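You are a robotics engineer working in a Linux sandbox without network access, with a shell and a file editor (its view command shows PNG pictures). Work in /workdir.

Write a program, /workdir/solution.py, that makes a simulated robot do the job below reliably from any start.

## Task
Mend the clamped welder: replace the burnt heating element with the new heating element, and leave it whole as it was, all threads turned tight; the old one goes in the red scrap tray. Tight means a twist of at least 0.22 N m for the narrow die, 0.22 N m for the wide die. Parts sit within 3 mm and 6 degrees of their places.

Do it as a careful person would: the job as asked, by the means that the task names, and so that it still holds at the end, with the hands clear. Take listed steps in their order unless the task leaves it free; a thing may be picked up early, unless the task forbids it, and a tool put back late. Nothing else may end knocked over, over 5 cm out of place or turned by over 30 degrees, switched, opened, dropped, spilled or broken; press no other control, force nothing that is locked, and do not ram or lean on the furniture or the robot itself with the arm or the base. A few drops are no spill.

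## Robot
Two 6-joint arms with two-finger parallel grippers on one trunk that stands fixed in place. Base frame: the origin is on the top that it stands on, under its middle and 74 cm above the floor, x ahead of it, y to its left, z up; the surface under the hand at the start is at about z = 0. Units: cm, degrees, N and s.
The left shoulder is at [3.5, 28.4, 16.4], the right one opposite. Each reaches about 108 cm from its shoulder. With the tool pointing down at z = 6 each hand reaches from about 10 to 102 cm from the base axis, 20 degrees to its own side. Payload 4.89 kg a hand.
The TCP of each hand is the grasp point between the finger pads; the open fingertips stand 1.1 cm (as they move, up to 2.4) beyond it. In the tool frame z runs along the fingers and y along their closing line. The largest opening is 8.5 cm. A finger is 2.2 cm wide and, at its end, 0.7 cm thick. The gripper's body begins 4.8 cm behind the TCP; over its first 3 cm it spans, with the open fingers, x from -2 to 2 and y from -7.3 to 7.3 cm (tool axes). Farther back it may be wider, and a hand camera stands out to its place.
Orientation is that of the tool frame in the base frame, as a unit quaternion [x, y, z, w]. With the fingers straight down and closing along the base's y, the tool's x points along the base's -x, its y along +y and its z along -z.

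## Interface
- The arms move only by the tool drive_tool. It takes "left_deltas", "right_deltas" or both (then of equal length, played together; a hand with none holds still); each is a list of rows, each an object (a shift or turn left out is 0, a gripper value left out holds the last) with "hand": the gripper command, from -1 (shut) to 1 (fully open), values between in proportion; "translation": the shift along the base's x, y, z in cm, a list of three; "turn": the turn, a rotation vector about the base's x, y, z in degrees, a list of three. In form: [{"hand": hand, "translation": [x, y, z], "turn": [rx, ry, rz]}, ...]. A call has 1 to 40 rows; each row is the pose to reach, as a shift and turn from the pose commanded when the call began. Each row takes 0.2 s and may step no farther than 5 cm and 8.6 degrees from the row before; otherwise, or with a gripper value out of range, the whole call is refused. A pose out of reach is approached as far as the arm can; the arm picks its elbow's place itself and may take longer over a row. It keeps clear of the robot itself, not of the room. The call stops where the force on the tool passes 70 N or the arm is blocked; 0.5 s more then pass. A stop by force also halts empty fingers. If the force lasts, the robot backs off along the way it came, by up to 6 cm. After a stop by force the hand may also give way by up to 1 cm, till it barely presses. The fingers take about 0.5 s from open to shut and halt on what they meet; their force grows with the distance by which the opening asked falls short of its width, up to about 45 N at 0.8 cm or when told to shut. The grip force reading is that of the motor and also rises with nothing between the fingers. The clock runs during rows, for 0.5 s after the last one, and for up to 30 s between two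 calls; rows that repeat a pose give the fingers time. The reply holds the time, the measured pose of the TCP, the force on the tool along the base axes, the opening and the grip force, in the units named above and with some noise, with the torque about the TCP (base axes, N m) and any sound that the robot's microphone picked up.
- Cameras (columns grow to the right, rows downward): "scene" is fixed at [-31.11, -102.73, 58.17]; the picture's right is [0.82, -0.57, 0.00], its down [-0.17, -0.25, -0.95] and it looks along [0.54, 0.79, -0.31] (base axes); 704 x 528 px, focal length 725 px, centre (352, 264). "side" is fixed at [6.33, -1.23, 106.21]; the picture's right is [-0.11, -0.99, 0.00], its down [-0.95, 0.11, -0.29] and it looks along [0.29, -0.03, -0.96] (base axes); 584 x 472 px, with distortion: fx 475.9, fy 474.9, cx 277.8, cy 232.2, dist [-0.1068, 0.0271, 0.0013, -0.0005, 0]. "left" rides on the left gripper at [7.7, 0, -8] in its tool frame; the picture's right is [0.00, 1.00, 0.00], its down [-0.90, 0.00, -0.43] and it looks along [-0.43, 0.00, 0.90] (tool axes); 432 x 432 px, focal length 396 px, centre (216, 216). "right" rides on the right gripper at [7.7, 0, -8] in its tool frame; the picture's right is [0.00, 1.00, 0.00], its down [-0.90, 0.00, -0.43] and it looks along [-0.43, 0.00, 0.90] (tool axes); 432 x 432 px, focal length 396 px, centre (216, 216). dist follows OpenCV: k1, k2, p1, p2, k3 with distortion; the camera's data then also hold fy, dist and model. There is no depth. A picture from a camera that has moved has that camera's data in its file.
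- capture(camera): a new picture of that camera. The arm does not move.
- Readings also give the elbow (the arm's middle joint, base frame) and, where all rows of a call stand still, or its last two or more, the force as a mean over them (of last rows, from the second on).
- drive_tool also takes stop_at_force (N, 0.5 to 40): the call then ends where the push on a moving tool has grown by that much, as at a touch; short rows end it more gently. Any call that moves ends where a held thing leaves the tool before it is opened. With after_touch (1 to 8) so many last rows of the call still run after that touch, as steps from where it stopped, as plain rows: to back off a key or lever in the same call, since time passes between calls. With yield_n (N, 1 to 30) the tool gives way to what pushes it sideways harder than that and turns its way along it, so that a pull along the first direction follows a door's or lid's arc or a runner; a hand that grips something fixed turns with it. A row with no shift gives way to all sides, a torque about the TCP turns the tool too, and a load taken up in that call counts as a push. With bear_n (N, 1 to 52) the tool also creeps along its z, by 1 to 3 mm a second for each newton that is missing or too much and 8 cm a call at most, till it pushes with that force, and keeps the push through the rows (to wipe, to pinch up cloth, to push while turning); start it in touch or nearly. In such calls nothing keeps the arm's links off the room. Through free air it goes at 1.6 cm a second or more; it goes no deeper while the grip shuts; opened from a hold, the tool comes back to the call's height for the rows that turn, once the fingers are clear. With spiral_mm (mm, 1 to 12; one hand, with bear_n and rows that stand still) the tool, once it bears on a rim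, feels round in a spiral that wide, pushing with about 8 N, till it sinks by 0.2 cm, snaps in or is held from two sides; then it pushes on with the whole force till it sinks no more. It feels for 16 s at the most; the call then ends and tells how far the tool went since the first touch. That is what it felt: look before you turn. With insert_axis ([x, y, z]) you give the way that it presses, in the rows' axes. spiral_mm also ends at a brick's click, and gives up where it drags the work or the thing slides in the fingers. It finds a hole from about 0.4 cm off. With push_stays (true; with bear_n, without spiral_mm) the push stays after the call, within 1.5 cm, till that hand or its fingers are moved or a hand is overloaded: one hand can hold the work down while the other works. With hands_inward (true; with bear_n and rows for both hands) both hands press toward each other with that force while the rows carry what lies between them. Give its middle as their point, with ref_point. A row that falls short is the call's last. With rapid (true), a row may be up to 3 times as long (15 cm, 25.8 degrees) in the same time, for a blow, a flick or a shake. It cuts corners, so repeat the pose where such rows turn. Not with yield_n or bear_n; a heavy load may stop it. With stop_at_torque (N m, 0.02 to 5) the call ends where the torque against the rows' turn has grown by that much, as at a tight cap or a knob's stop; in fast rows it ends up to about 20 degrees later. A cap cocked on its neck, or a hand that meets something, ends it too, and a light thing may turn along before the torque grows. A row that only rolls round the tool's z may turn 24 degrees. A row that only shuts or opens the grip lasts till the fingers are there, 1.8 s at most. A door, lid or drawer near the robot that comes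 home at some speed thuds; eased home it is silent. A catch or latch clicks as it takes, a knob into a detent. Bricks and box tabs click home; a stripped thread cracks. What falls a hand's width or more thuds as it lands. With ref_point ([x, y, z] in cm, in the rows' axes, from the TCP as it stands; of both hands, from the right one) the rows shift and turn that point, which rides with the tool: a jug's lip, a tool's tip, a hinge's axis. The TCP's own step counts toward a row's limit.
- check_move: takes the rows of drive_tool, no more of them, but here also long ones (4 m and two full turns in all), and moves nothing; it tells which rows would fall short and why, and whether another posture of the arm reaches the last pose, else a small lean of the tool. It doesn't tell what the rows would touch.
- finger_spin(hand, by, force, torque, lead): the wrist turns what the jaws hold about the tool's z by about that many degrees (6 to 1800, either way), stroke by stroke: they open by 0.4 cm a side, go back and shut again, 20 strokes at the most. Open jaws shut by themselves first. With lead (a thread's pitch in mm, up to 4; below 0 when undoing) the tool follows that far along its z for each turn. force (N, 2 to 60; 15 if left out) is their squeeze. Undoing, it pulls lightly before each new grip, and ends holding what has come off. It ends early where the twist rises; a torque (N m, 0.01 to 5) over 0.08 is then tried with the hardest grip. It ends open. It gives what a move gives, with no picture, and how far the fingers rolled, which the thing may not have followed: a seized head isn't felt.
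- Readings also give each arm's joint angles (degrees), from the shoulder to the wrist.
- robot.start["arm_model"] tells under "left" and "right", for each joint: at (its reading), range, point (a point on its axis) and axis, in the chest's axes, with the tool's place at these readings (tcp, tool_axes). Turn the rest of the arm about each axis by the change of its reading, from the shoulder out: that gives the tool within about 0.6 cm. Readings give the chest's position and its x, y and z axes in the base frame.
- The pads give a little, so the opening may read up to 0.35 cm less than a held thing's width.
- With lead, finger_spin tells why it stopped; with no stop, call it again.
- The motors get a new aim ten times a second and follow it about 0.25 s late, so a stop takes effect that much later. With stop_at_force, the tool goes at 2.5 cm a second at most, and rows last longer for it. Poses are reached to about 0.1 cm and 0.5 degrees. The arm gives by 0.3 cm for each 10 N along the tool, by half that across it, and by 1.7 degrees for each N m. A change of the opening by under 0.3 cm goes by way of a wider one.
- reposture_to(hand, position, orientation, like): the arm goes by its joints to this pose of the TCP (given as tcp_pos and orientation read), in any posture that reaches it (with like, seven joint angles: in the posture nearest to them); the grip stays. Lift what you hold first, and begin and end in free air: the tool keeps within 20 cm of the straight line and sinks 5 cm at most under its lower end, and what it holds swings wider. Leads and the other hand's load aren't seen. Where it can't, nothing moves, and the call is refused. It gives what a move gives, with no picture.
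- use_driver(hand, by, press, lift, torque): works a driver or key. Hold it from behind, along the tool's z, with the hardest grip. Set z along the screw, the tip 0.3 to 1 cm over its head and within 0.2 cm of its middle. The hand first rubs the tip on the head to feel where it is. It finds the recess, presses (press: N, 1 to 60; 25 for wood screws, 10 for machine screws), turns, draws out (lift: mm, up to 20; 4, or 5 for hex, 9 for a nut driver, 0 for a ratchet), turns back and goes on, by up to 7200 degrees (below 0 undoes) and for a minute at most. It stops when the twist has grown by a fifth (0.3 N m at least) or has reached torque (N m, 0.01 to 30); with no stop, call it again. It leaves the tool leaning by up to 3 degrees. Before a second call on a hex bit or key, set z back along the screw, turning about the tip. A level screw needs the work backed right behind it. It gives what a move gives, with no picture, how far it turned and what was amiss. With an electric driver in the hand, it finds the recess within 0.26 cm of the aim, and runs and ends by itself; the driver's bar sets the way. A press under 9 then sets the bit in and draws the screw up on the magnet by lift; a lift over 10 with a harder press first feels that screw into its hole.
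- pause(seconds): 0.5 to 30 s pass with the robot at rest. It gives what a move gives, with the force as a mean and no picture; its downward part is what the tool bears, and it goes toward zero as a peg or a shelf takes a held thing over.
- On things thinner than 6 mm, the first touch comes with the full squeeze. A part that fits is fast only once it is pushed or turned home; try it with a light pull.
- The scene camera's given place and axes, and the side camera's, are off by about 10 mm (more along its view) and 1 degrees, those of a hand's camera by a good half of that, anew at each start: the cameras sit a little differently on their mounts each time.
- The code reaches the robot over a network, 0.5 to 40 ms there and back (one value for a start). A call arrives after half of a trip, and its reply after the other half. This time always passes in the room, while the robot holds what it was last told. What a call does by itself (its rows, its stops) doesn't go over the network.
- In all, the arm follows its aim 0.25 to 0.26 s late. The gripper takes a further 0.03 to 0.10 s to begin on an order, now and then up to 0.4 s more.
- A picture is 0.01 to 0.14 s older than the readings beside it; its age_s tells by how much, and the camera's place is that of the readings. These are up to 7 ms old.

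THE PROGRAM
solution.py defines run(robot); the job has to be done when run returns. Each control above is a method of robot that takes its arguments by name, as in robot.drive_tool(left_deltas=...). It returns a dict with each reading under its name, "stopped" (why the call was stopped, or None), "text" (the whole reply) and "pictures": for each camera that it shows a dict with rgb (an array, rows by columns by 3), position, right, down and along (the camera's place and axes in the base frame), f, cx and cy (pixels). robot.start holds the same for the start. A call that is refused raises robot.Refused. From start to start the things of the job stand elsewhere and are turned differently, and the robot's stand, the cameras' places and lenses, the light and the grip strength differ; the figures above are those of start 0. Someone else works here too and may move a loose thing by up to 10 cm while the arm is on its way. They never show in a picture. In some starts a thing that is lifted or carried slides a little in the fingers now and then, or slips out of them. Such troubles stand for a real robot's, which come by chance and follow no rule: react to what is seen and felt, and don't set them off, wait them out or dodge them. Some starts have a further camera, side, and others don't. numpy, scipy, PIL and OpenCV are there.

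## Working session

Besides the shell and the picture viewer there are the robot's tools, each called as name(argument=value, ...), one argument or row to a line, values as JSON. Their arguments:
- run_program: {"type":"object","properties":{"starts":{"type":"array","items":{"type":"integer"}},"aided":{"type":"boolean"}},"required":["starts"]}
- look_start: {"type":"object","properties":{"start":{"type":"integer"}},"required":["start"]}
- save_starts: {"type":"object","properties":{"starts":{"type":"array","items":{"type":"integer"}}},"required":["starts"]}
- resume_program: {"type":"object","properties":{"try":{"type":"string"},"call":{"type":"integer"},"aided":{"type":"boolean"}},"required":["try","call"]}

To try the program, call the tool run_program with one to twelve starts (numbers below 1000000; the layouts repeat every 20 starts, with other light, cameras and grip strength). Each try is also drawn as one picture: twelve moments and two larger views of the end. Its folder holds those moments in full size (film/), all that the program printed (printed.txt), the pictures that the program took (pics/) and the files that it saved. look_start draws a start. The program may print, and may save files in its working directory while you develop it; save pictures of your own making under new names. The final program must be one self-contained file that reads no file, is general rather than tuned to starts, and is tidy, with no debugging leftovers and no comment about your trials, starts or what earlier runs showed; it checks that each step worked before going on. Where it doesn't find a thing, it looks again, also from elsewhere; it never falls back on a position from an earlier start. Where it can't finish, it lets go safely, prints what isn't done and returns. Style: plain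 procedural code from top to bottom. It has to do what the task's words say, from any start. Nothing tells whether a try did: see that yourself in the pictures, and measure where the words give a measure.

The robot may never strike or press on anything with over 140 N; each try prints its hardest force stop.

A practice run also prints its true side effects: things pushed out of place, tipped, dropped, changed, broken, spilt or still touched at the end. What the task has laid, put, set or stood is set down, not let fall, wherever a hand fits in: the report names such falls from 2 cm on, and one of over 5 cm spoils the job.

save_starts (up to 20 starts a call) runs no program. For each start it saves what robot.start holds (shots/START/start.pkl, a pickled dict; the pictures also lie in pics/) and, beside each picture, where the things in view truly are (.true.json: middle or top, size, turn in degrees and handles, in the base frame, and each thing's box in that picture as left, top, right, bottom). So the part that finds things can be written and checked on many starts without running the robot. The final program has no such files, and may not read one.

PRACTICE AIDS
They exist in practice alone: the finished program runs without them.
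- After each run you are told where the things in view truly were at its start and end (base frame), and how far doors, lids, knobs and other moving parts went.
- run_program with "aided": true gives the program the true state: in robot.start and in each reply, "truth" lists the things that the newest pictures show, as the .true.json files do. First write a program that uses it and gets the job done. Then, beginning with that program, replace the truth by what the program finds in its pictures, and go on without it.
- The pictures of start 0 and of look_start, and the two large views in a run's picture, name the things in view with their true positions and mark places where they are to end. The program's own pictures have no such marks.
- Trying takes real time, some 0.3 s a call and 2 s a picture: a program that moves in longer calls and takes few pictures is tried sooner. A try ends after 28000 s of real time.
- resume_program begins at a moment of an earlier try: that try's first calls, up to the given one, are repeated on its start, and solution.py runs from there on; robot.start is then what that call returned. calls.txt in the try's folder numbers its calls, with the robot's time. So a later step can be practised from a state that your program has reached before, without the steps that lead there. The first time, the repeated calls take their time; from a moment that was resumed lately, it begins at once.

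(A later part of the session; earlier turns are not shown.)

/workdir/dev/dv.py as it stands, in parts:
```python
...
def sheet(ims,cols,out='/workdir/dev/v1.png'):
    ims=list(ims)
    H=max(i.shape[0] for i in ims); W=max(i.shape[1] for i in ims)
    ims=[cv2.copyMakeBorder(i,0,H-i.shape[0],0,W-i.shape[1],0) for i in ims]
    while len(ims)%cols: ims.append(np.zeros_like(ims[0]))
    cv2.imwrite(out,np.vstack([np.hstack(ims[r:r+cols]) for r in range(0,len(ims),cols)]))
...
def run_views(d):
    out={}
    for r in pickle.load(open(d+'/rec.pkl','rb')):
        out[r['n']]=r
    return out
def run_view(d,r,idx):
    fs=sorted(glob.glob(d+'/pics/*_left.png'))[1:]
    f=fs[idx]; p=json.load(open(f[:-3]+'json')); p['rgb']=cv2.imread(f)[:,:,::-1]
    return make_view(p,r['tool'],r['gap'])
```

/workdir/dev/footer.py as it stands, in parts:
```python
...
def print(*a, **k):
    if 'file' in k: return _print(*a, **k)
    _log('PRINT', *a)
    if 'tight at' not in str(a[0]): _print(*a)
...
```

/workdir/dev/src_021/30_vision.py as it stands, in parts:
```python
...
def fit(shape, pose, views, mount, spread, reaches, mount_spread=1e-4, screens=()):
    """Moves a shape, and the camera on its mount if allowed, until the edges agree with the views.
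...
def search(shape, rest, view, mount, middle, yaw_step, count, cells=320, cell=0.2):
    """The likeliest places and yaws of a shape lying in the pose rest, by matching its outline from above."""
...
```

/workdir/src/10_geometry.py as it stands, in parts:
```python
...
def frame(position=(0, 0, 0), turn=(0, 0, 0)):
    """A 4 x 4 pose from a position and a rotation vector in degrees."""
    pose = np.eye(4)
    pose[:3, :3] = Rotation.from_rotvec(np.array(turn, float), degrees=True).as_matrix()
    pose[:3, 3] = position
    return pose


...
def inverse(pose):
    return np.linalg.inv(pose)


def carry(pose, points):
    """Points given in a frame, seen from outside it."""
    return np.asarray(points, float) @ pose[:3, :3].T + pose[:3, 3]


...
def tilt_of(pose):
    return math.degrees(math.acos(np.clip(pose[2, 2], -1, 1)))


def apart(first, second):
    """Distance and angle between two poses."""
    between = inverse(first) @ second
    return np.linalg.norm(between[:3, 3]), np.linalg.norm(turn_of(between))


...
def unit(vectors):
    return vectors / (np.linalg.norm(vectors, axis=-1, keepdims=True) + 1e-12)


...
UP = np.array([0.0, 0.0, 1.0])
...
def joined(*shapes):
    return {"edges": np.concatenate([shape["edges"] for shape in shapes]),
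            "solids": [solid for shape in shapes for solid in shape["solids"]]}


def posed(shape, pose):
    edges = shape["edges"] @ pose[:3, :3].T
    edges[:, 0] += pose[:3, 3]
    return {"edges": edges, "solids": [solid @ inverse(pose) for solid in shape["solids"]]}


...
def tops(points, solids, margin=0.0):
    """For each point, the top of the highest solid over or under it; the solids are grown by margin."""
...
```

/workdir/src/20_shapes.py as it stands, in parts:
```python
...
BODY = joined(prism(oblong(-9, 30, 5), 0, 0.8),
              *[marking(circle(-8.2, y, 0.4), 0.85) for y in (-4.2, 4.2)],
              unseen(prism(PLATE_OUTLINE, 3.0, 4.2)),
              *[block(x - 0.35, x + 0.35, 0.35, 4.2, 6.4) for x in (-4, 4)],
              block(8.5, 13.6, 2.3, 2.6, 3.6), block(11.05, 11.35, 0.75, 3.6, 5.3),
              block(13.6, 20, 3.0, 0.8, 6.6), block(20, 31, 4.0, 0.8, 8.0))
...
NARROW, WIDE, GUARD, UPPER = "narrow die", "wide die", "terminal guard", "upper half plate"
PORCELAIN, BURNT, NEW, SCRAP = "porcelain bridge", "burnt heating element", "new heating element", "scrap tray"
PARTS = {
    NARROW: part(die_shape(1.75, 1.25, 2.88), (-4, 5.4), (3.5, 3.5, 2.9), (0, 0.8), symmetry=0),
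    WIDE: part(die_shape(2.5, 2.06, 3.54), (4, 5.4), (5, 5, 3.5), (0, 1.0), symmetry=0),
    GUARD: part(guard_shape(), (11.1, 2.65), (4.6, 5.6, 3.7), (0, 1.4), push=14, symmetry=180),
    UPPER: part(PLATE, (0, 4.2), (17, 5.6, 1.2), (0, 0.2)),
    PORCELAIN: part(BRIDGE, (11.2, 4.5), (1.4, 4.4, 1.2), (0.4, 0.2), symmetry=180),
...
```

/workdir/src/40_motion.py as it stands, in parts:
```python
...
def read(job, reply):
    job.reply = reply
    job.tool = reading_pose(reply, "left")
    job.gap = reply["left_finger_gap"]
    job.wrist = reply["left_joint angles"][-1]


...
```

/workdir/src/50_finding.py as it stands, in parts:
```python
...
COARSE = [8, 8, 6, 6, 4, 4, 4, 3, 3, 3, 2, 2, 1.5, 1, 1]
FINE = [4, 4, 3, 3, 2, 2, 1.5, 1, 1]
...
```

run_program(
  starts=[60,61,62,63,64,65,66,67,68,69,70,71],
  aided=true,
)

```text
start 60: the program ran to its end; ended at 448 s after 309 calls; force stops 0; side effects: none; picture: runs/022_start60/film.png
truly, at the start (base frame, cm): new heating element middle [47.5, -4.2, 0.9], turned -87.0 degrees; upper half plate middle [38.2, -3.0, 4.8], turned -90.0 degrees; terminal guard middle [38.2, -14.1, 4.4], turned -90.0 degrees; narrow die middle [38.2, 1.0, 6.9], turned -90.0 degrees; wide die middle [38.2, -7.0, 7.2], turned -90.0 degrees; leaflet middle [63.1, -2.0, 13.3], turned -90.0 degrees; red scrap tray middle [28.7, 21.5, 1.1], turned -90.0 degrees
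truly, at the end (base frame, cm): new heating element middle [47.5, -4.2, 0.9], turned -87.0 degrees; upper half plate middle [31.7, -2.0, 3.7], turned -95.0 degrees; terminal guard middle [31.0, -10.9, 2.9], turned 153.0 degrees; narrow die middle [19.2, 9.8, 1.8], turned -49.0 degrees; wide die middle [27.0, -7.0, 1.8], turned 136.0 degrees; burnt heating element middle [34.3, 4.2, 4.7], turned -70.0 degrees; red scrap tray top [28.7, 21.5, 0.4], turned -90.0 degrees; leaflet middle [63.1, -2.0, 13.3], turned -90.0 degrees; red scrap tray middle [28.7, 21.5, 1.1], turned -90.0 degrees
t=448

start 61: the program ran to its end; ended at 477 s after 314 calls; force stops 2, the hardest at 85 N; side effects: none; picture: runs/022_start61/film.png
truly, at the start (base frame, cm): new heating element middle [46.0, 13.9, 1.2], turned -84.0 degrees; upper half plate middle [38.2, -3.0, 4.8], turned -90.0 degrees; terminal guard middle [38.2, -14.1, 4.4], turned -90.0 degrees; narrow die middle [38.2, 1.0, 6.9], turned -90.0 degrees; wide die middle [38.2, -7.0, 7.2], turned -90.0 degrees; red scrap tray top [31.1, 19.1, 0.4], turned -84.0 degrees; leaflet middle [62.3, -9.3, 13.3], turned -89.0 degrees
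truly, at the end (base frame, cm): new heating element middle [46.0, 13.9, 1.2], turned -84.0 degrees; upper half plate middle [33.5, -3.2, 2.6], turned -90.0 degrees; porcelain bridge middle [31.6, -16.3, 0.7], turned 164.0 degrees; terminal guard middle [27.9, -13.9, 1.8], turned -108.0 degrees; narrow die middle [29.6, 1.6, 1.5], turned 106.0 degrees; wide die middle [1.0, -14.9, 2.5], turned 19.0 degrees; burnt heating element middle [37.1, -1.7, 6.3], turned -82.0 degrees; red scrap tray top [31.1, 19.1, 0.4], turned -84.0 degrees; red scrap tray middle [31.1, 19.1, 1.1], turned -84.0 degrees; leaflet middle [62.3, -9.3, 13.3], turned -89.0 degrees
t=477

start 62: the program ran to its end; ended at 474 s after 315 calls; force stops 0; side effects: rp burnt was dropped, not set down; picture: runs/022_start62/film.png
truly, at the start (base frame, cm): new heating element middle [44.0, 18.2, 1.8], turned -95.0 degrees; upper half plate middle [38.2, -3.0, 4.8], turned -90.0 degrees; terminal guard middle [38.2, -14.1, 4.4], turned -90.0 degrees; narrow die middle [38.2, 1.0, 6.9], turned -90.0 degrees; wide die middle [38.2, -7.0, 7.2], turned -90.0 degrees; red scrap tray top [28.7, 21.5, 0.4], turned -90.0 degrees; leaflet middle [61.6, -3.3, 13.3], turned -90.0 degrees; red scrap tray middle [28.7, 21.5, 1.1], turned -90.0 degrees
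truly, at the end (base frame, cm): 
t=474

start 63: the program ran to its end; ended at 465 s after 313 calls; force stops 0; side effects: none; picture: runs/022_start63/film.png
truly, at the start (base frame, cm): new heating element middle [43.1, 31.1, 2.1], turned 84.0 degrees; upper half plate middle [38.2, 2.0, 4.8], turned -90.0 degrees; terminal guard middle [38.2, -9.1, 4.4], turned -90.0 degrees; narrow die middle [38.2, 6.0, 6.9], turned -90.0 degrees; wide die middle [38.2, -2.0, 7.2], turned -90.0 degrees; red scrap tray top [28.7, 26.5, 0.4], turned -90.0 degrees; leaflet middle [57.2, -3.9, 13.3], turned -92.0 degrees; red scrap tray middle [28.7, 26.5, 1.1], turned -90.0 degrees
truly, at the end (base frame, cm): new heating element middle [43.1, 31.1, 2.1], turned 84.0 degrees; upper half plate middle [26.6, 1.1, 0.6], turned -104.0 degrees; porcelain bridge middle [27.6, -16.0, 0.7], turned 125.0 degrees; terminal guard middle [30.3, -10.3, 1.8], turned -93.0 degrees; narrow die middle [22.9, -17.7, 1.8], turned -107.0 degrees; wide die middle [31.1, 0.0, 2.5], turned 77.0 degrees; burnt heating element middle [37.9, 0.3, 5.1], turned -88.0 degrees; red scrap tray top [28.7, 26.5, 0.4], turned -90.0 degrees; leaflet middle [57.2, -3.9, 13.3], turned -92.0 degrees; red scrap tray middle [28.7, 26.5, 1.1], turned -90.0 degrees
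t=465

start 64: the program ran to its end; ended at 452 s after 310 calls; force stops 1, the hardest at 81 N; side effects: none; picture: runs/022_start64/film.png
truly, at the start (base frame, cm): new heating element middle [42.6, 16.8, 1.9], turned 68.0 degrees; upper half plate middle [38.2, -3.0, 4.8], turned -90.0 degrees; terminal guard middle [38.2, -14.1, 4.4], turned -90.0 degrees; narrow die middle [38.2, 1.0, 6.9], turned -90.0 degrees; wide die middle [38.2, -7.0, 7.2], turned -90.0 degrees; red scrap tray top [28.7, 21.5, 0.4], turned -90.0 degrees; leaflet middle [61.3, -0.7, 13.3], turned -91.0 degrees; red scrap tray middle [28.7, 21.5, 1.1], turned -90.0 degrees
truly, at the end (base frame, cm): new heating element middle [42.6, 16.8, 1.9], turned 70.0 degrees; upper half plate middle [27.3, -2.6, 0.6], turned -80.0 degrees; porcelain bridge middle [32.3, -9.1, 1.0], turned 10.0 degrees; terminal guard middle [29.8, -16.2, 1.8], turned -98.0 degrees; narrow die middle [10.8, -22.1, 1.8], turned -125.0 degrees; wide die middle [21.9, -24.5, 2.5], turned 62.0 degrees; burnt heating element middle [33.1, 2.2, 3.2], turned -117.0 degrees; red scrap tray top [28.7, 21.5, 0.4], turned -90.0 degrees; leaflet middle [61.3, -0.7, 13.3], turned -91.0 degrees; red scrap tray middle [28.7, 21.5, 1.1], turned -90.0 degrees
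t=452

start 65: the program ran to its end; ended at 469 s after 313 calls; force stops 0; side effects: none; picture: runs/022_start65/film.png
truly, at the start (base frame, cm): new heating element middle [45.5, 32.1, 1.8], turned -72.0 degrees; upper half plate middle [38.2, 7.0, 4.8], turned -90.0 degrees; terminal guard middle [38.2, -4.1, 4.4], turned -90.0 degrees; narrow die middle [38.2, 11.0, 6.9], turned -90.0 degrees; wide die middle [38.2, 3.0, 7.2], turned -90.0 degrees; red scrap tray top [28.7, 31.5, 0.4], turned -90.0 degrees; leaflet middle [58.2, -3.0, 13.3], turned -88.0 degrees; red scrap tray middle [28.7, 31.5, 1.1], turned -90.0 degrees
truly, at the end (base frame, cm): new heating element middle [45.5, 32.1, 1.8], turned -72.0 degrees; upper half plate middle [32.6, 7.9, 3.5], turned -92.0 degrees; porcelain bridge middle [30.4, -7.4, 2.2], turned -98.0 degrees; terminal guard middle [25.8, -8.1, 2.3], turned -148.0 degrees; narrow die middle [29.8, 10.6, 1.5], turned 109.0 degrees; wide die middle [30.2, 2.7, 1.8], turned 42.0 degrees; burnt heating element middle [34.1, 13.6, 4.8], turned -75.0 degrees; red scrap tray top [28.7, 31.5, 0.4], turned -90.0 degrees; red scrap tray middle [28.7, 31.5, 1.1], turned -90.0 degrees; leaflet middle [58.2, -3.0, 13.3], turned -88.0 degrees
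t=469

start 66: the program ran to its end; ended at 464 s after 314 calls; force stops 0; side effects: none; picture: runs/022_start66/film.png
truly, at the start (base frame, cm): new heating element middle [41.9, 20.5, 1.7], turned 109.0 degrees; upper half plate middle [33.2, 7.0, 4.8], turned -90.0 degrees; terminal guard middle [33.2, -4.1, 4.4], turned -90.0 degrees; narrow die middle [33.2, 11.0, 6.9], turned -90.0 degrees; wide die middle [33.2, 3.0, 7.2], turned -90.0 degrees; burnt heating element middle [33.2, 4.7, 4.7], turned -90.0 degrees; red scrap tray top [23.7, 31.5, 0.4], turned -90.0 degrees; leaflet middle [58.1, 8.0, 13.3], turned -90.0 degrees; red scrap tray middle [23.7, 31.5, 1.1], turned -90.0 degrees
truly, at the end (base frame, cm): new heating element middle [41.9, 20.5, 1.7], turned 109.0 degrees; upper half plate middle [27.4, 6.9, 1.2], turned -90.0 degrees; porcelain bridge middle [33.0, -2.7, 4.4], turned 96.0 degrees; terminal guard middle [20.0, -9.0, 1.8], turned -54.0 degrees; narrow die middle [30.7, 18.2, 1.5], turned -28.0 degrees; wide die middle [22.2, 0.8, 1.8], turned 136.0 degrees; burnt heating element middle [32.1, 8.1, 6.1], turned -85.0 degrees; red scrap tray top [23.7, 31.5, 0.4], turned -90.0 degrees; leaflet middle [58.1, 8.0, 13.3], turned -90.0 degrees; red scrap tray middle [23.7, 31.5, 1.1], turned -90.0 degrees
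t=464

start 67: the program ran to its end; ended at 71 s after 45 calls; force stops 0; side effects: none; picture: runs/022_start67/film.png
truly, at the start (base frame, cm): new heating element middle [39.3, 25.8, 1.8], turned -179.0 degrees; upper half plate middle [28.2, -3.0, 4.8], turned -90.0 degrees; terminal guard middle [28.2, -14.1, 4.4], turned -90.0 degrees; narrow die middle [28.2, 1.0, 6.9], turned -90.0 degrees; wide die middle [28.2, -7.0, 7.2], turned -90.0 degrees; red scrap tray top [18.7, 21.5, 0.4], turned -90.0 degrees; leaflet middle [46.9, -4.8, 13.3], turned -91.0 degrees; red scrap tray middle [18.7, 21.5, 1.1], turned -90.0 degrees
truly, at the end (base frame, cm): new heating element middle [39.3, 25.8, 1.8], turned -179.0 degrees; upper half plate middle [28.2, -3.0, 4.8], turned -90.0 degrees; terminal guard middle [28.2, -14.1, 4.4], turned -90.0 degrees; narrow die middle [28.2, 1.0, 6.9], turned -90.0 degrees; wide die middle [28.2, -7.0, 7.2], turned -90.0 degrees; burnt heating element middle [28.2, -5.3, 4.7], turned -90.0 degrees; red scrap tray top [18.7, 21.5, 0.4], turned -90.0 degrees; leaflet middle [46.9, -4.8, 13.3], turned -91.0 degrees; red scrap tray middle [18.7, 21.5, 1.1], turned -90.0 degrees
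CRASH         ~~~~~~~~~^^^^^^^^^^^
  File "solution.py", line 1201, in f
    try: out = g(*a, **k)
               ~^^^^^^^^^
  File "solution.py", line 881, in free_spot
    raise Setback(f"there is no room for the {name} on the table")
<run_path>.Setback: there is no room for the narrow die on the table

t=54

start 68: the program ran to its end; ended at 471 s after 313 calls; force stops 0; side effects: none; picture: runs/022_start68/film.png
truly, at the start (base frame, cm): new heating element middle [35.7, 26.7, 2.5], turned -90.0 degrees; upper half plate middle [33.2, 2.0, 4.8], turned -90.0 degrees; terminal guard middle [33.2, -9.1, 4.4], turned -90.0 degrees; narrow die middle [33.2, 6.0, 6.9], turned -90.0 degrees; wide die middle [33.2, -2.0, 7.2], turned -90.0 degrees; red scrap tray top [23.7, 26.5, 0.4], turned -90.0 degrees; leaflet middle [50.8, -7.2, 13.3], turned -87.0 degrees
truly, at the end (base frame, cm): new heating element middle [35.7, 26.7, 2.5], turned -90.0 degrees; upper half plate middle [26.7, 1.4, 3.3], turned -98.0 degrees; porcelain bridge middle [30.3, -5.8, 1.4], turned 179.0 degrees; terminal guard middle [23.6, -14.8, 2.3], turned -30.0 degrees; narrow die middle [31.7, 17.4, 1.8], turned -5.0 degrees; wide die middle [24.5, 5.4, 2.6], turned 90.0 degrees; burnt heating element middle [29.9, 5.7, 3.2], turned -96.0 degrees; red scrap tray top [23.7, 26.5, 0.4], turned -90.0 degrees; leaflet middle [50.8, -7.2, 13.3], turned -87.0 degrees; red scrap tray middle [23.7, 26.5, 1.1], turned -90.0 degrees
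t=471

start 69: the program ran to its end; ended at 460 s after 321 calls; force stops 0; side effects: none; picture: runs/022_start69/film.png
truly, at the start (base frame, cm): new heating element middle [40.7, 22.7, 1.8], turned -115.0 degrees; upper half plate middle [33.2, -3.0, 4.8], turned -90.0 degrees; terminal guard middle [33.2, -14.1, 4.4], turned -90.0 degrees; narrow die middle [33.2, 1.0, 6.9], turned -90.0 degrees; wide die middle [33.2, -7.0, 7.2], turned -90.0 degrees; red scrap tray top [23.7, 21.5, 0.4], turned -90.0 degrees; leaflet middle [58.1, -2.0, 13.3], turned -90.0 degrees
truly, at the end (base frame, cm): new heating element middle [40.7, 22.7, 1.8], turned -115.0 degrees; upper half plate middle [27.5, -3.4, 1.3], turned -91.0 degrees; porcelain bridge middle [32.9, -10.3, 5.3], turned -82.0 degrees; terminal guard middle [21.4, -6.0, 2.3], turned -108.0 degrees; narrow die middle [32.5, 10.4, 1.7], turned -55.0 degrees; wide die middle [41.5, -1.1, 2.5], turned 90.0 degrees; burnt heating element middle [33.1, -5.6, 5.0], turned -90.0 degrees; red scrap tray top [23.7, 21.5, 0.4], turned -90.0 degrees; leaflet middle [58.1, -2.0, 13.3], turned -90.0 degrees; red scrap tray middle [23.7, 21.5, 1.1], turned -90.0 degrees
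t=460

start 70: the program ran to its end; ended at 469 s after 313 calls; force stops 0; side effects: none; picture: runs/022_start70/film.png
truly, at the start (base frame, cm): new heating element middle [43.9, 27.1, 2.0], turned -64.0 degrees; upper half plate middle [38.2, 2.0, 4.8], turned -90.0 degrees; terminal guard middle [38.2, -9.1, 4.4], turned -90.0 degrees; narrow die middle [38.2, 6.0, 6.9], turned -90.0 degrees; wide die middle [38.2, -2.0, 7.2], turned -90.0 degrees; red scrap tray top [28.7, 26.5, 0.4], turned -90.0 degrees; leaflet middle [62.4, 3.7, 13.3], turned -90.0 degrees; red scrap tray middle [28.7, 26.5, 1.1], turned -90.0 degrees
truly, at the end (base frame, cm): new heating element middle [43.9, 27.1, 2.0], turned -64.0 degrees; upper half plate middle [30.1, 2.4, 2.2], turned -96.0 degrees; porcelain bridge middle [31.1, -18.2, 0.7], turned -42.0 degrees; terminal guard middle [25.4, -10.6, 1.8], turned -83.0 degrees; narrow die middle [26.9, 6.1, 1.5], turned 52.0 degrees; wide die middle [5.1, -8.3, 2.5], turned 16.0 degrees; burnt heating element middle [34.1, 5.4, 3.2], turned -95.0 degrees; red scrap tray top [28.6, 26.6, 0.4], turned -90.0 degrees; leaflet middle [62.4, 3.7, 13.3], turned -90.0 degrees; red scrap tray middle [28.6, 26.6, 1.1], turned -90.0 degrees
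t=469

start 71: the program ran to its end; ended at 457 s after 312 calls; force stops 0; side effects: none; picture: runs/022_start71/film.png
truly, at the start (base frame, cm): new heating element middle [45.0, 28.5, 1.7], turned -143.0 degrees; upper half plate middle [38.2, -3.0, 4.8], turned -90.0 degrees; terminal guard middle [38.2, -14.1, 4.4], turned -90.0 degrees; narrow die middle [38.2, 1.0, 6.9], turned -90.0 degrees; wide die middle [38.2, -7.0, 7.2], turned -90.0 degrees; red scrap tray top [28.7, 21.5, 0.4], turned -90.0 degrees; leaflet middle [60.1, -9.1, 13.3], turned -82.0 degrees; red scrap tray middle [28.7, 21.5, 1.1], turned -90.0 degrees
truly, at the end (base frame, cm): new heating element middle [45.0, 28.5, 1.7], turned -143.0 degrees; upper half plate middle [28.8, -2.8, 3.2], turned -102.0 degrees; porcelain bridge middle [31.5, -9.0, 2.2], turned 17.0 degrees; terminal guard middle [27.4, -17.6, 2.3], turned 104.0 degrees; narrow die middle [31.2, -4.7, 1.5], turned 160.0 degrees; wide die middle [29.3, -10.4, 2.5], turned 111.0 degrees; burnt heating element middle [33.9, 1.4, 2.4], turned -92.0 degrees; red scrap tray top [28.7, 21.5, 0.4], turned -90.0 degrees; red scrap tray middle [28.7, 21.5, 1.1], turned -90.0 degrees; leaflet middle [60.1, -9.1, 13.3], turned -82.0 degrees
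t=457
```

```bash
cd /workdir; for s in 60 61 62 63 64 65 66 68 69 70 71; do echo "== $s"; grep -E "DROP|LOST|SETBACK" runs/022_start$s/log.txt | grep -v dropped | sed 's/  */ /g' | cut -d' ' -f4- | awk '/^DROP/{sub(/ y[-0-9.]* t[0-9.]*$/,""); d=$0; next} {sub(/.*\] T/,"T"); print d, $0; d=""}' | sed 's/DROP //' | cut -c1-130; done
```

```text
== 60
narrow die [30.88 1.06 6.75] T [19.2, 9.8, 1.8] y-49.0 t90 z[-0.7, 4.2]
wide die [29.23 -6.91 6.53] T [27.1, -7.0, 1.8] y136.0 t180 z[0.0, 3.5]
terminal guard [ 28.67 -16.25 5.87] T [30.7, -10.2, 2.8] y152.0 t109 z[0.0, 5.5]
upper half plate [27.83 -3.33 5.39] T [31.8, -2.0, 3.7] y-95.0 t22 z[0.0, 7.5]
porcelain bridge [ 32.74 -17.83 7.87] T [33.5, -12.6, 1.5] y-145.0 t90 z[0.8, 2.2]
burnt heating element [34.02 6.42 7.68] T [34.3, 4.2, 4.7] y-70.0 t16 z[1.2, 8.3]
== 61
narrow die [33.55 2.53 7.53] T [30.3, 1.5, 1.5] y106.0 t180 z[0.0, 2.9]
wide die [36.25 -6.34 8.97] T [38.2, -7.0, 7.9] y47.0 t0 z[6.2, 9.7]
terminal guard [ 32.14 -16.31 7.83] T [28.0, -13.9, 1.8] y-108.0 t180 z[0.0, 3.7]
upper half plate [29.51 -4.86 10.85] T [33.5, -3.2, 2.6] y-90.0 t55 z[0.0, 5.3]
porcelain bridge [ 29.26 -14.12 6.02] T [31.6, -16.3, 0.7] y164.0 t90 z[0.0, 1.4]
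burnt heating element [35.85 2.75 10.85] T [37.1, -1.7, 6.3] y-82.0 t30 z[3.8, 8.9]
== 62
narrow die [29.31 1.07 3.33] T [26.5, 1.2, 1.5] y130.0 t180 z[0.0, 2.9]
wide die [29.01 -7.04 6.7 ] T [27.6, -6.9, 1.8] y136.0 t180 z[0.0, 3.5]
terminal guard [ 31.29 -15.72 7.69] T [26.8, -19.0, 1.8] y-53.0 t180 z[0.0, 3.7]
upper half plate [31.2 -3.41 7.56] LOST upper half plate [232, 236, 240, 245] None
porcelain bridge [ 28.81 -20.61 6.64] LOST porcelain bridge [263, 268, 273, 278] None
burnt heating element [33.88 6.35 10.67] LOST burnt heating element [302, 306, 310, 315] None
== 63
narrow die [30.14 6.07 5.03] T [27.3, -5.6, 1.8] y61.0 t90 z[-0.2, 3.7]
wide die [31.16 -1.92 6.75] T [30.6, -0.8, 2.5] y93.0 t90 z[-0.7, 5.7]
terminal guard [ 33.04 -10.36 7.8 ] T [30.3, -10.2, 1.8] y-92.0 t180 z[0.0, 3.7]
upper half plate [26.09 1.51 5.37] T [26.6, 1.1, 0.6] y-104.0 t0 z[0.0, 1.2]
porcelain bridge [ 30.22 -14.61 7.66] T [27.6, -16.0, 0.7] y125.0 t90 z[0.0, 1.4]
burnt heating element [36.42 4.65 8.65] T [37.9, 0.3, 5.1] y-88.0 t1 z[3.9, 6.3]
== 64
narrow die [29.15 1.08 3.5 ] T [10.8, -22.1, 1.8] y-125.0 t90 z[-0.2, 3.7]
wide die [36.46 -5.94 7.74] T [21.9, -24.5, 2.5] y62.0 t90 z[-0.6, 5.7]
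terminal guard [ 28.74 -16.39 6.14] T [29.9, -16.2, 1.8] y-98.0 t0 z[0.0, 3.7]
upper half plate [29.75 -3.33 6.08] T [27.3, -2.6, 0.6] y-80.0 t180 z[0.0, 1.2]
porcelain bridge [ 31.47 -18.93 7.79] T [32.3, -9.1, 1.0] y10.0 t38 z[0.0, 2.0]
burnt heating element [34. 6.41 7.79] T [33.1, 2.2, 3.2] y-117.0 t67 z[0.1, 6.3]
== 65
narrow die [32.72 11.05 7.64] T [29.8, 10.6, 1.5] y109.0 t180 z[0.0, 2.9]
wide die [27.24 2.95 2.97] T [30.3, 2.7, 1.8] y42.0 t0 z[0.0, 3.5]
terminal guard [29.53 -5.52 7.85] T [25.8, -8.1, 2.3] y-115.0 t90 z[0.0, 4.6]
upper half plate [27.88 6.91 5.15] T [32.6, 7.9, 3.5] y-92.0 t26 z[0.5, 6.5]
porcelain bridge [ 27.59 -10.67 5.99] T [30.4, -7.4, 2.2] y-98.0 t90 z[0.0, 4.4]
burnt heating element [33.28 17.92 7.6 ] T [34.1, 13.6, 4.8] y-75.0 t11 z[2.7, 6.8]
== 66
narrow die [33.16 17.88 6.54] T [30.7, 18.2, 1.5] y-28.0 t180 z[0.0, 2.9]
wide die [29.73 -3.15 7.84] T [23.0, 0.8, 1.8] y132.0 t180 z[0.0, 3.5]
terminal guard [26.3 -5.64 7.97] T [20.0, -9.0, 1.8] y-54.0 t180 z[0.0, 3.7]
upper half plate [24.63 7.15 5.89] T [27.4, 6.9, 1.2] y-90.0 t13 z[0.0, 2.5]
porcelain bridge [28.46 -7.15 7.94] T [33.5, -5.0, 5.2] y92.0 t90 z[4.5, 5.9]
burnt heating element [30.35 12.99 8.1 ] T [32.1, 8.1, 6.1] y-85.0 t41 z[3.7, 8.5]
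== 68
narrow die [33.23 14.49 6.6 ] T [31.6, 17.2, 1.8] y-6.0 t169 z[0.0, 3.6]
wide die [33.25 10.33 7.54] T [34.2, 5.2, 7.9] y33.0 t21 z[5.1, 10.7]
terminal guard [ 24.69 -10.69 7.77] T [23.6, -14.8, 2.3] y-30.0 t90 z[0.0, 4.6]
upper half plate [28.15 1.79 10.18] T [26.9, 1.4, 3.4] y-105.0 t121 z[0.0, 6.8]
porcelain bridge [ 25.8 -13.99 7.78] T [30.2, -5.6, 1.4] y178.0 t180 z[0.8, 2.0]
burnt heating element [29.11 11.4 10.06] T [29.9, 5.7, 3.2] y-96.0 t74 z[0.3, 6.0]
== 69
narrow die [33.09 10.7 5.03] T [32.5, 10.4, 1.7] y-55.0 t170 z[0.0, 3.5]
wide die [33.12 5.33 7.36] T [41.5, -1.1, 2.5] y90.0 t90 z[-1.0, 6.0]
terminal guard [ 23.62 -16.01 5.57] T [21.4, -6.0, 2.3] y-73.0 t90 z[0.0, 4.6]
upper half plate [22.84 -3.3 5.29] T [27.5, -3.4, 1.3] y-91.0 t14 z[0.0, 2.5]
porcelain bridge [33.23 -5.4 7.52] T [33.2, -10.4, 5.1] y-85.0 t0 z[4.5, 5.7]
burnt heating element [31.29 -0.23 8.63] T [33.1, -5.6, 5.0] y-90.0 t1 z[3.9, 6.1]
== 70
narrow die [25.68 6.09 3.02] T [29.8, 6.0, 1.5] y40.0 t0 z[0.0, 2.9]
wide die [30.98 -1.9 6.73] T [5.1, -8.3, 2.5] y16.0 t90 z[-0.8, 5.8]
terminal guard [ 29.55 -10.78 7.78] T [25.4, -10.6, 1.8] y-83.0 t180 z[0.0, 3.7]
upper half plate [29.66 1.7 5.89] T [30.1, 2.4, 2.2] y-96.0 t142 z[0.0, 4.5]
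porcelain bridge [ 29.17 -14.85 6.23] T [31.1, -18.2, 0.7] y-42.0 t90 z[0.0, 1.4]
burnt heating element [34.66 9.87 7.9 ] T [34.1, 5.4, 3.2] y-95.0 t72 z[0.3, 6.0]
== 71
narrow die [29.97 0.85 5.03] T [30.3, -0.7, 1.5] y178.0 t180 z[0.0, 2.9]
wide die [31.07 -7.05 6.46] T [30.4, -7.0, 2.5] y90.0 t90 z[-1.0, 6.0]
terminal guard [ 29.64 -16.15 7.77] T [27.4, -17.6, 2.3] y104.0 t90 z[0.0, 4.6]
upper half plate [27.69 -3.55 4.45] T [29.7, -3.1, 3.4] y-96.0 t21 z[-0.3, 7.1]
porcelain bridge [ 32.69 -17.94 7.72] T [37.1, -15.6, 4.8] y-88.0 t48 z[3.8, 5.7]
burnt heating element [34.05 6.49 7.66] T [33.9, 1.4, 2.4] y-92.0 t136 z[-1.0, 5.9]
```

```bash
cd /workdir; cat > dev/lost.py <<'E'
exec(open('/workdir/dev/dv.py').read())
import re
def cases(pat='runs/022_start*'):
    out=[]
    for d in sorted(glob.glob('/workdir/'+pat)):
        R=run_views(d); idx={n:i for i,n in enumerate(R)}
        for l in open(d+'/log.txt'):
            m=re.search(r'LOST (.*) \[([\d, ]+)\] (T|None)',l)
            if m: 
                ns=eval(m.group(2)); out.append(dict(d=d,name=m.group(1),rs=[R[n] for n in ns],idx=[idx[n] for n in ns]))
    return out
def views_of(c): return [run_view(c['d'],r,i) for r,i in zip(c['rs'],c['idx'])]
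E
python3 - <<'E'
exec(open('/workdir/dev/lost.py').read())
C=cases(); print(len(C))
ims=[]
for k in (0,1,2,3,4,5, 9,20,22,28,29,46):
    c=C[k]; v=views_of(c); ims.append(v[k%4]['rgb'][:,:,::-1].copy()); cv2.putText(ims[-1],'%d %s'%(k,c['name']),(5,20),0,0.6,(0,0,255),2)
sheet(ims,4)
E
```

```text
66
```

View /workdir/dev/v1.png

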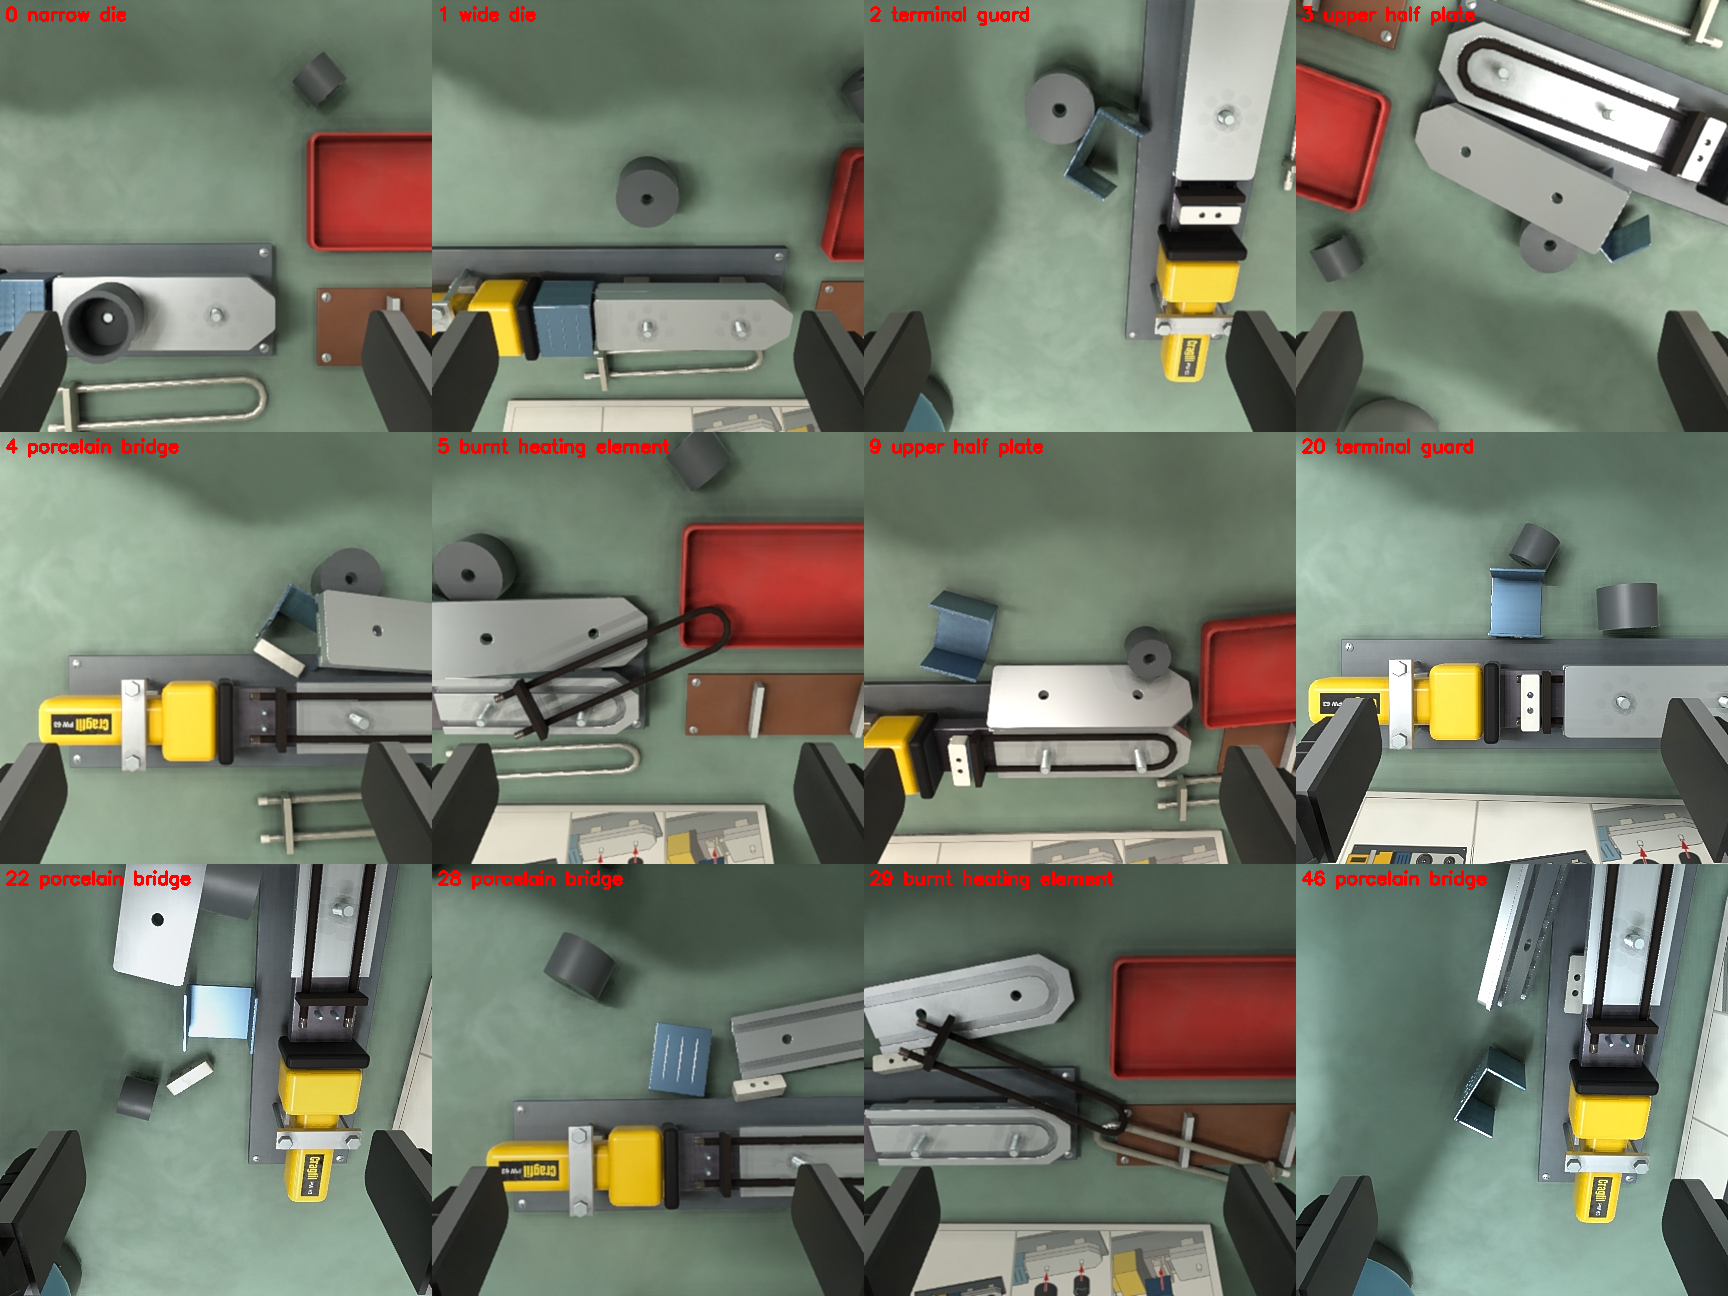

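```bash
cd /workdir; cat > dev/scan.py <<'E'
def soft_field(view, blur):
    field = cv2.resize(view["field"], None, fx=0.5, fy=0.5, interpolation=cv2.INTER_AREA)
    field = cv2.GaussianBlur(field / (np.linalg.norm(field, axis=2, keepdims=True) + 30), (0, 0), blur)
    field /= np.linalg.norm(field, axis=2, keepdims=True) ** 0.5 + 1e-3
    return field

def agreement(edges, turns, places, views, fields, mount):
    points, tangents, first, second = edges.transpose(1, 2, 0).astype(np.float32)
    sharp = (first * second).sum(0) < 0.7
    total, count = 0, 0
    for view, field in zip(views, fields):
        to_camera = inverse(view["camera"] @ mount)
        axes = (to_camera[:3, :3] @ turns).astype(np.float32)
        origin = carry(to_camera, places).astype(np.float32)
        eye = unit(-(origin[:, None] @ axes)[:, 0])
        a, b = eye @ first, eye @ second
        shows = np.where(sharp, np.maximum(a, b) > 0, np.abs(a + b) < 0.6)
        rows = axes.transpose(1, 0, 2)
        x, y, z = rows @ points + origin.T[..., None]
        tx, ty, tz = rows @ tangents
        u, v = x / z, y / z
        du, dv = tx - u * tz, ty - v * tz
        f = cv2.remap(field, u * view["f"] + float(view["centre"][0]), v * view["f"] + float(view["centre"][1]), cv2.INTER_NEAREST)
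        length = np.sqrt(du * du + dv * dv) + 1e-6
        total = total + (shows * (f[..., 0] * (dv * dv - du * du) - f[..., 1] * 2 * du * dv) / length).sum(1)
        count = count + (shows * length).sum(1)
    return total / (count + 1)

def scatter(shape, middle, spread, views, mount, solids, table, rng, N=60000, keep=500, S=64, verbose=None):
    e = shape["edges"]
    sharp = (e[:, 2] * e[:, 3]).sum(1) < 0.7
    w = np.where(sharp, 1, 0.25)
    edges = e[rng.choice(len(e), S, replace=False, p=w / w.sum())].copy()
    centre = (e[:, 0].min(0) + e[:, 0].max(0)) / 2
    edges[:, 0] -= centre
    cube = Rotation.create_group("O")
    rests = cube[rng.integers(24, size=N)]
    turns = (Rotation.from_rotvec(rng.normal(size=(N, 3)) * 0.5 * rng.integers(2, size=(N, 1))) * Rotation.from_rotvec(np.outer(rng.uniform(0, 7, N), UP)) * rests).as_matrix()
    places = np.c_[middle[:2] + rng.normal(size=(N, 2)) * spread, np.zeros(N)]
    ground = np.maximum(tops(places + rng.normal(size=(N, 3)) * 1.5, solids), table)
    places[:, 2] = ground - (turns[:, 2] @ edges[:, 0].T).min(1)
    radius = np.linalg.norm(edges[:, 0], axis=1).max()
    def rate(turns, places, fields):
        return np.concatenate([agreement(edges, turns[i:i + 2000], places[i:i + 2000], views, fields, mount) for i in range(0, len(turns), 2000)])
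    fields = [soft_field(v, 5) for v in views]
    scores = rate(turns, places, fields)
    for step, blur, count in [(0.6, 5, keep), (0.5, 4, keep), (0.4, 3, keep // 2), (0.3, 2.5, keep // 3), (0.2, 2, keep // 4), (0.12, 1.5, keep // 5), (0.08, 1.2, keep // 5)]:
        top = np.argsort(-scores)[:count]
        K = 24
        jolt = rng.normal(size=(count, K, 6)) * step * np.linspace(0, 1, K)[:, None] ** 0.5
        size = np.ptp(edges[:, 0], axis=0)
        arm = np.sqrt((size ** 2).sum() - size ** 2) / 2.5
        turns = turns[top].repeat(K, 0) @ Rotation.from_rotvec((jolt[..., 3:] / arm).reshape(-1, 3)).as_matrix()
        places = places[top].repeat(K, 0) + jolt[..., :3].reshape(-1, 3)
        fields = [soft_field(v, blur) for v in views]
        scores = rate(turns, places, fields).reshape(count, K)
        best = scores.argmax(1) + K * np.arange(count)
        turns, places, scores = turns[best], places[best], scores.max(1)
    out = []
    for i in np.argsort(-scores):
        pose = frame(places[i]); pose[:3, :3] = turns[i]
        if all(np.linalg.norm(places[i] - p[:3, 3]) > 0.7 for p, _ in out) and len(out) < 6: out.append((pose, scores[i]))
    return [(p @ frame(-centre), s) for p, s in out], centre
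E
cat > dev/t40.py <<'E'
exec(open('/workdir/dev/lost.py').read()); exec(open('/workdir/dev/scan.py').read())
cv2.setNumThreads(1)
C=cases(); COARSE = [8, 8, 6, 6, 4, 4, 4, 3, 3, 3, 2, 2, 1.5, 1, 1]; FINE = [4, 4, 3, 3, 2, 2, 1.5, 1, 1]
res={}
for k in range(int(sys.argv[1]),len(C),2):
    c=C[k]; name=c['name']; r=c['rs'][-1]; t=r['truth'].get(name)
    if not t: continue
    V=views_of(c); W=r['welder']; rng=np.random.default_rng(0)
    seated=[posed(PARTS[o].shape,p) for o,p in r['places'].items() if o!=name and o in (NARROW,WIDE,GUARD,UPPER,PORCELAIN,BURNT) and apart(p,W@PARTS[o].seat)[0]<0.1]
    solids=joined(posed(BODY,W),*seated)['solids']
    t0=time.time()
    out,centre=scatter(PARTS[name].shape,np.array(t['centre']),0.3,V,r['mount'],solids,W[2,3],rng,N=10000,keep=300)
    starts=[p@frame(centre,f)@frame(-centre) for p,s in out[:2] for f in [(0,0,0),(180,0,0),(0,180,0),(0,0,180)]]
    fits=[fit(PARTS[name].shape,p,V,r['mount'],[1,1,1,15,15,15],FINE,screens=solids) for p in starts]
    sc=[f[2] for f in fits]; p,_,s=fits[int(np.argmax(sc))]
    print(k,name[:8],'d',carry(p,centre)-t['centre'],'tilt %.0f/%d'%(tilt_of(p),t['tilt']),'coarse %.2f'%out[0][1],np.array(sc[:4]),'%.2f'%s,'%.1fs'%(time.time()-t0),flush=True)
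    res[k]=p
pickle.dump(res,open('/workdir/dev/true%s.pkl'%sys.argv[1],'wb'))
E
export OMP_NUM_THREADS=1 OPENBLAS_NUM_THREADS=1; (python3 dev/t40.py 0 > /tmp/a0 2>&1 & python3 dev/t40.py 1 > /tmp/a1 2>&1; wait); cat /tmp/a0 /tmp/a1 | sort -k2,2 -k1,1n
```

```text
5 burnt he d [-0.03 -0.    0.16] tilt 16/16 coarse 0.67 [0.8  0.55 0.25 0.43] 0.80 1.7s
11 burnt he d [ 0.09 -0.25 -0.63] tilt 174/30 coarse 0.61 [0.41 0.37 0.3  0.36] 0.41 1.6s
23 burnt he d [ 0.01 -0.13  0.11] tilt 1/1 coarse 0.72 [0.8  0.57 0.37 0.43] 0.80 2.1s
29 burnt he d [ 1.13 -0.21 -0.5 ] tilt 113/67 coarse 0.52 [0.46 0.23 0.21 0.42] 0.46 2.0s
35 burnt he d [-0.02 -0.13  0.08] tilt 11/11 coarse 0.72 [0.84 0.6  0.27 0.44] 0.84 2.3s
41 burnt he d [ 0.12 -0.09  0.  ] tilt 30/41 coarse 0.60 [0.44 0.45 0.39 0.36] 0.52 1.9s
47 burnt he d [-0.11  0.36  1.34] tilt 93/74 coarse 0.55 [0.38 0.37 0.36 0.32] 0.38 2.1s
53 burnt he d [-0.08 -0.1   0.12] tilt 1/1 coarse 0.68 [0.48 0.34 0.25 0.42] 0.72 2.3s
59 burnt he d [-0.69  0.09 -0.62] tilt 90/72 coarse 0.58 [0.38 0.38 0.38 0.36] 0.38 1.8s
65 burnt he d [ 0.78 -1.17  1.21] tilt 92/136 coarse 0.51 [0.29 0.26 0.3  0.37] 0.43 2.1s
0 narrow d d [-0.1   0.12 -0.02] tilt 90/90 coarse 0.51 [0.55 0.54 0.54 0.55] 0.55 1.1s
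6 narrow d d [-0.01 -0.02 -0.04] tilt 179/180 coarse 0.53 [0.78 0.59 0.59 0.78] 0.78 1.1s
12 narrow d d [-0.03 -0.06 -0.03] tilt 180/180 coarse 0.49 [0.61 0.8  0.81 0.61] 0.81 0.8s
18 narrow d d [ 0.   -0.06 -0.05] tilt 90/90 coarse 0.64 [0.79 0.79 0.78 0.8 ] 0.80 1.2s
24 narrow d d [0.08 0.37 0.47] tilt 87/90 coarse 0.12 [0.48 0.51 0.47 0.52] 0.52 1.0s
30 narrow d d [ 0.   -0.05 -0.02] tilt 180/180 coarse 0.52 [0.61 0.82 0.82 0.61] 0.82 1.1s
36 narrow d d [-0.03  0.07 -0.04] tilt 180/180 coarse 0.49 [0.78 0.57 0.58 0.78] 0.78 1.4s
42 narrow d d [-1.4   0.04  1.24] tilt 83/169 coarse 0.48 [0.46 0.42 0.42 0.46] 0.46 1.8s
48 narrow d d [-0.    0.05  0.06] tilt 170/170 coarse 0.49 [0.61 0.8  0.79 0.6 ] 0.80 2.5s
54 narrow d d [-0.05  0.13 -0.02] tilt 1/0 coarse 0.69 [0.82 0.74 0.75 0.82] 0.82 1.2s
60 narrow d d [-0.02 -0.01 -0.01] tilt 180/180 coarse 0.49 [0.76 0.56 0.56 0.77] 0.77 1.4s
4 porcelai d [-0.09  0.12  0.05] tilt 90/90 coarse 0.73 [0.72 0.75 0.75 0.71] 0.75 0.7s
10 porcelai d [ 0.09 -0.05  0.03] tilt 87/90 coarse 0.74 [0.75 0.72 0.72 0.75] 0.75 0.9s
22 porcelai d [0.04 0.02 0.09] tilt 90/90 coarse 0.76 [0.79 0.83 0.82 0.78] 0.83 0.7s
28 porcelai d [0.06 0.06 0.02] tilt 121/38 coarse 0.73 [0.71 0.77 0.77 0.71] 0.77 1.0s
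34 porcelai d [ 0.01 -0.01 -0.01] tilt 89/90 coarse 0.56 [0.67 0.68 0.68 0.67] 0.68 1.3s
40 porcelai d [-0.05 -0.04 -0.  ] tilt 89/90 coarse 0.80 [0.86 0.83 0.83 0.86] 0.86 2.1s
46 porcelai d [ 0.04 -0.01  0.07] tilt 96/180 coarse 0.69 [0.71 0.71 0.71 0.72] 0.72 1.3s
52 porcelai d [-0.    0.06  0.05] tilt 98/0 coarse 0.66 [0.62 0.61 0.61 0.62] 0.62 1.0s
58 porcelai d [ 0.1   0.13 -0.  ] tilt 88/90 coarse 0.74 [0.79 0.8  0.8  0.79] 0.80 0.8s
64 porcelai d [-0.03 -0.05 -0.  ] tilt 131/48 coarse 0.70 [0.79 0.77 0.78 0.79] 0.79 1.0s
2 terminal d [-0.09  0.06 -0.04] tilt 109/109 coarse 0.67 [0.72 0.53 0.54 0.72] 0.72 1.3s
8 terminal d [ 0.01 -0.07  0.01] tilt 180/180 coarse 0.72 [0.72 0.45 0.45 0.72] 0.72 0.9s
14 terminal d [-0.04 -0.05  0.01] tilt 180/180 coarse 0.71 [0.8  0.48 0.48 0.8 ] 0.80 0.9s
20 terminal d [ 0.02 -0.04  0.05] tilt 180/180 coarse 0.72 [0.76 0.53 0.53 0.76] 0.76 0.9s
26 terminal d [-0.04  0.08  0.01] tilt 1/0 coarse 0.70 [0.8  0.46 0.45 0.8 ] 0.80 0.9s
32 terminal d [-0.04 -0.01  0.01] tilt 90/90 coarse 0.72 [0.79 0.55 0.54 0.79] 0.79 1.7s
38 terminal d [-0.08  0.02  0.03] tilt 180/180 coarse 0.62 [0.73 0.52 0.51 0.74] 0.74 1.3s
44 terminal d [0.02 0.09 0.01] tilt 90/90 coarse 0.68 [0.83 0.58 0.57 0.83] 0.83 1.4s
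50 terminal d [-0.04  0.03  0.07] tilt 91/90 coarse 0.62 [0.67 0.43 0.43 0.67] 0.67 2.0s
56 terminal d [-0.04  0.11  0.05] tilt 180/180 coarse 0.71 [0.76 0.54 0.53 0.76] 0.76 1.1s
62 terminal d [-0.11 -0.07 -0.01] tilt 90/90 coarse 0.71 [0.81 0.55 0.55 0.81] 0.81 1.0s
3 upper ha d [-0.13  0.07  0.05] tilt 22/22 coarse 0.79 [0.86 0.85 0.64 0.68] 0.86 1.3s
9 upper ha d [ 0.05 -0.03  0.07] tilt 55/55 coarse 0.66 [0.78 0.77 0.52 0.57] 0.78 1.2s
21 upper ha d [ 0.08 -0.06  0.03] tilt 1/0 coarse 0.80 [0.85 0.83 0.59 0.65] 0.85 1.0s
27 upper ha d [-0.    0.01  0.05] tilt 1/180 coarse 0.82 [0.8  0.79 0.58 0.63] 0.80 1.2s
33 upper ha d [-0.02 -0.01  0.05] tilt 25/26 coarse 0.73 [0.85 0.84 0.57 0.62] 0.85 1.8s
39 upper ha d [-0.03  0.05  0.09] tilt 12/13 coarse 0.81 [0.8  0.79 0.59 0.63] 0.80 1.3s
45 upper ha d [ 0.04  0.09 -0.01] tilt 60/121 coarse 0.67 [0.78 0.78 0.63 0.65] 0.78 1.5s
51 upper ha d [-0.01  0.04  0.06] tilt 14/14 coarse 0.82 [0.82 0.81 0.44 0.57] 0.82 1.3s
57 upper ha d [0.06 0.13 0.03] tilt 38/142 coarse 0.63 [0.79 0.77 0.61 0.65] 0.79 2.8s
63 upper ha d [-0.09 -0.06  0.  ] tilt 21/21 coarse 0.83 [0.9  0.89 0.69 0.72] 0.90 1.8s
1 wide die d [-0.13  0.08 -0.07] tilt 180/180 coarse 0.44 [0.52 0.77 0.77 0.52] 0.77 0.8s
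7 wide die d [ 0.06 -0.06  0.02] tilt 0/0 coarse 0.72 [0.78 0.76 0.76 0.78] 0.78 0.8s
13 wide die d [-0.07 -0.06 -0.08] tilt 180/180 coarse 0.52 [0.83 0.57 0.57 0.83] 0.83 0.8s
19 wide die d [ 0.05 -0.02  0.04] tilt 90/90 coarse 0.60 [0.74 0.78 0.78 0.74] 0.78 0.9s
25 wide die d [ 0.41  1.02 -1.02] tilt 92/90 coarse 0.30 [0.32 0.32 0.31 0.31] 0.45 1.5s
31 wide die d [-0.04  0.01 -0.08] tilt 0/0 coarse 0.72 [0.83 0.77 0.77 0.83] 0.83 0.9s
37 wide die d [-0.09  0.02 -0.07] tilt 180/180 coarse 0.50 [0.72 0.52 0.52 0.72] 0.72 1.2s
43 wide die d [ 0.02  0.07 -0.01] tilt 21/21 coarse 0.69 [0.78 0.75 0.75 0.78] 0.78 1.0s
49 wide die d [-0.06  0.05 -0.  ] tilt 90/90 coarse 0.64 [0.66 0.77 0.77 0.65] 0.77 1.1s
55 wide die d [ 0.3   1.48 -2.25] tilt 134/90 coarse 0.11 [0.56 0.57 0.58 0.61] 0.61 2.0s
61 wide die d [-0.09 -0.06  0.  ] tilt 90/90 coarse 0.56 [0.69 0.74 0.74 0.69] 0.74 1.2s
```

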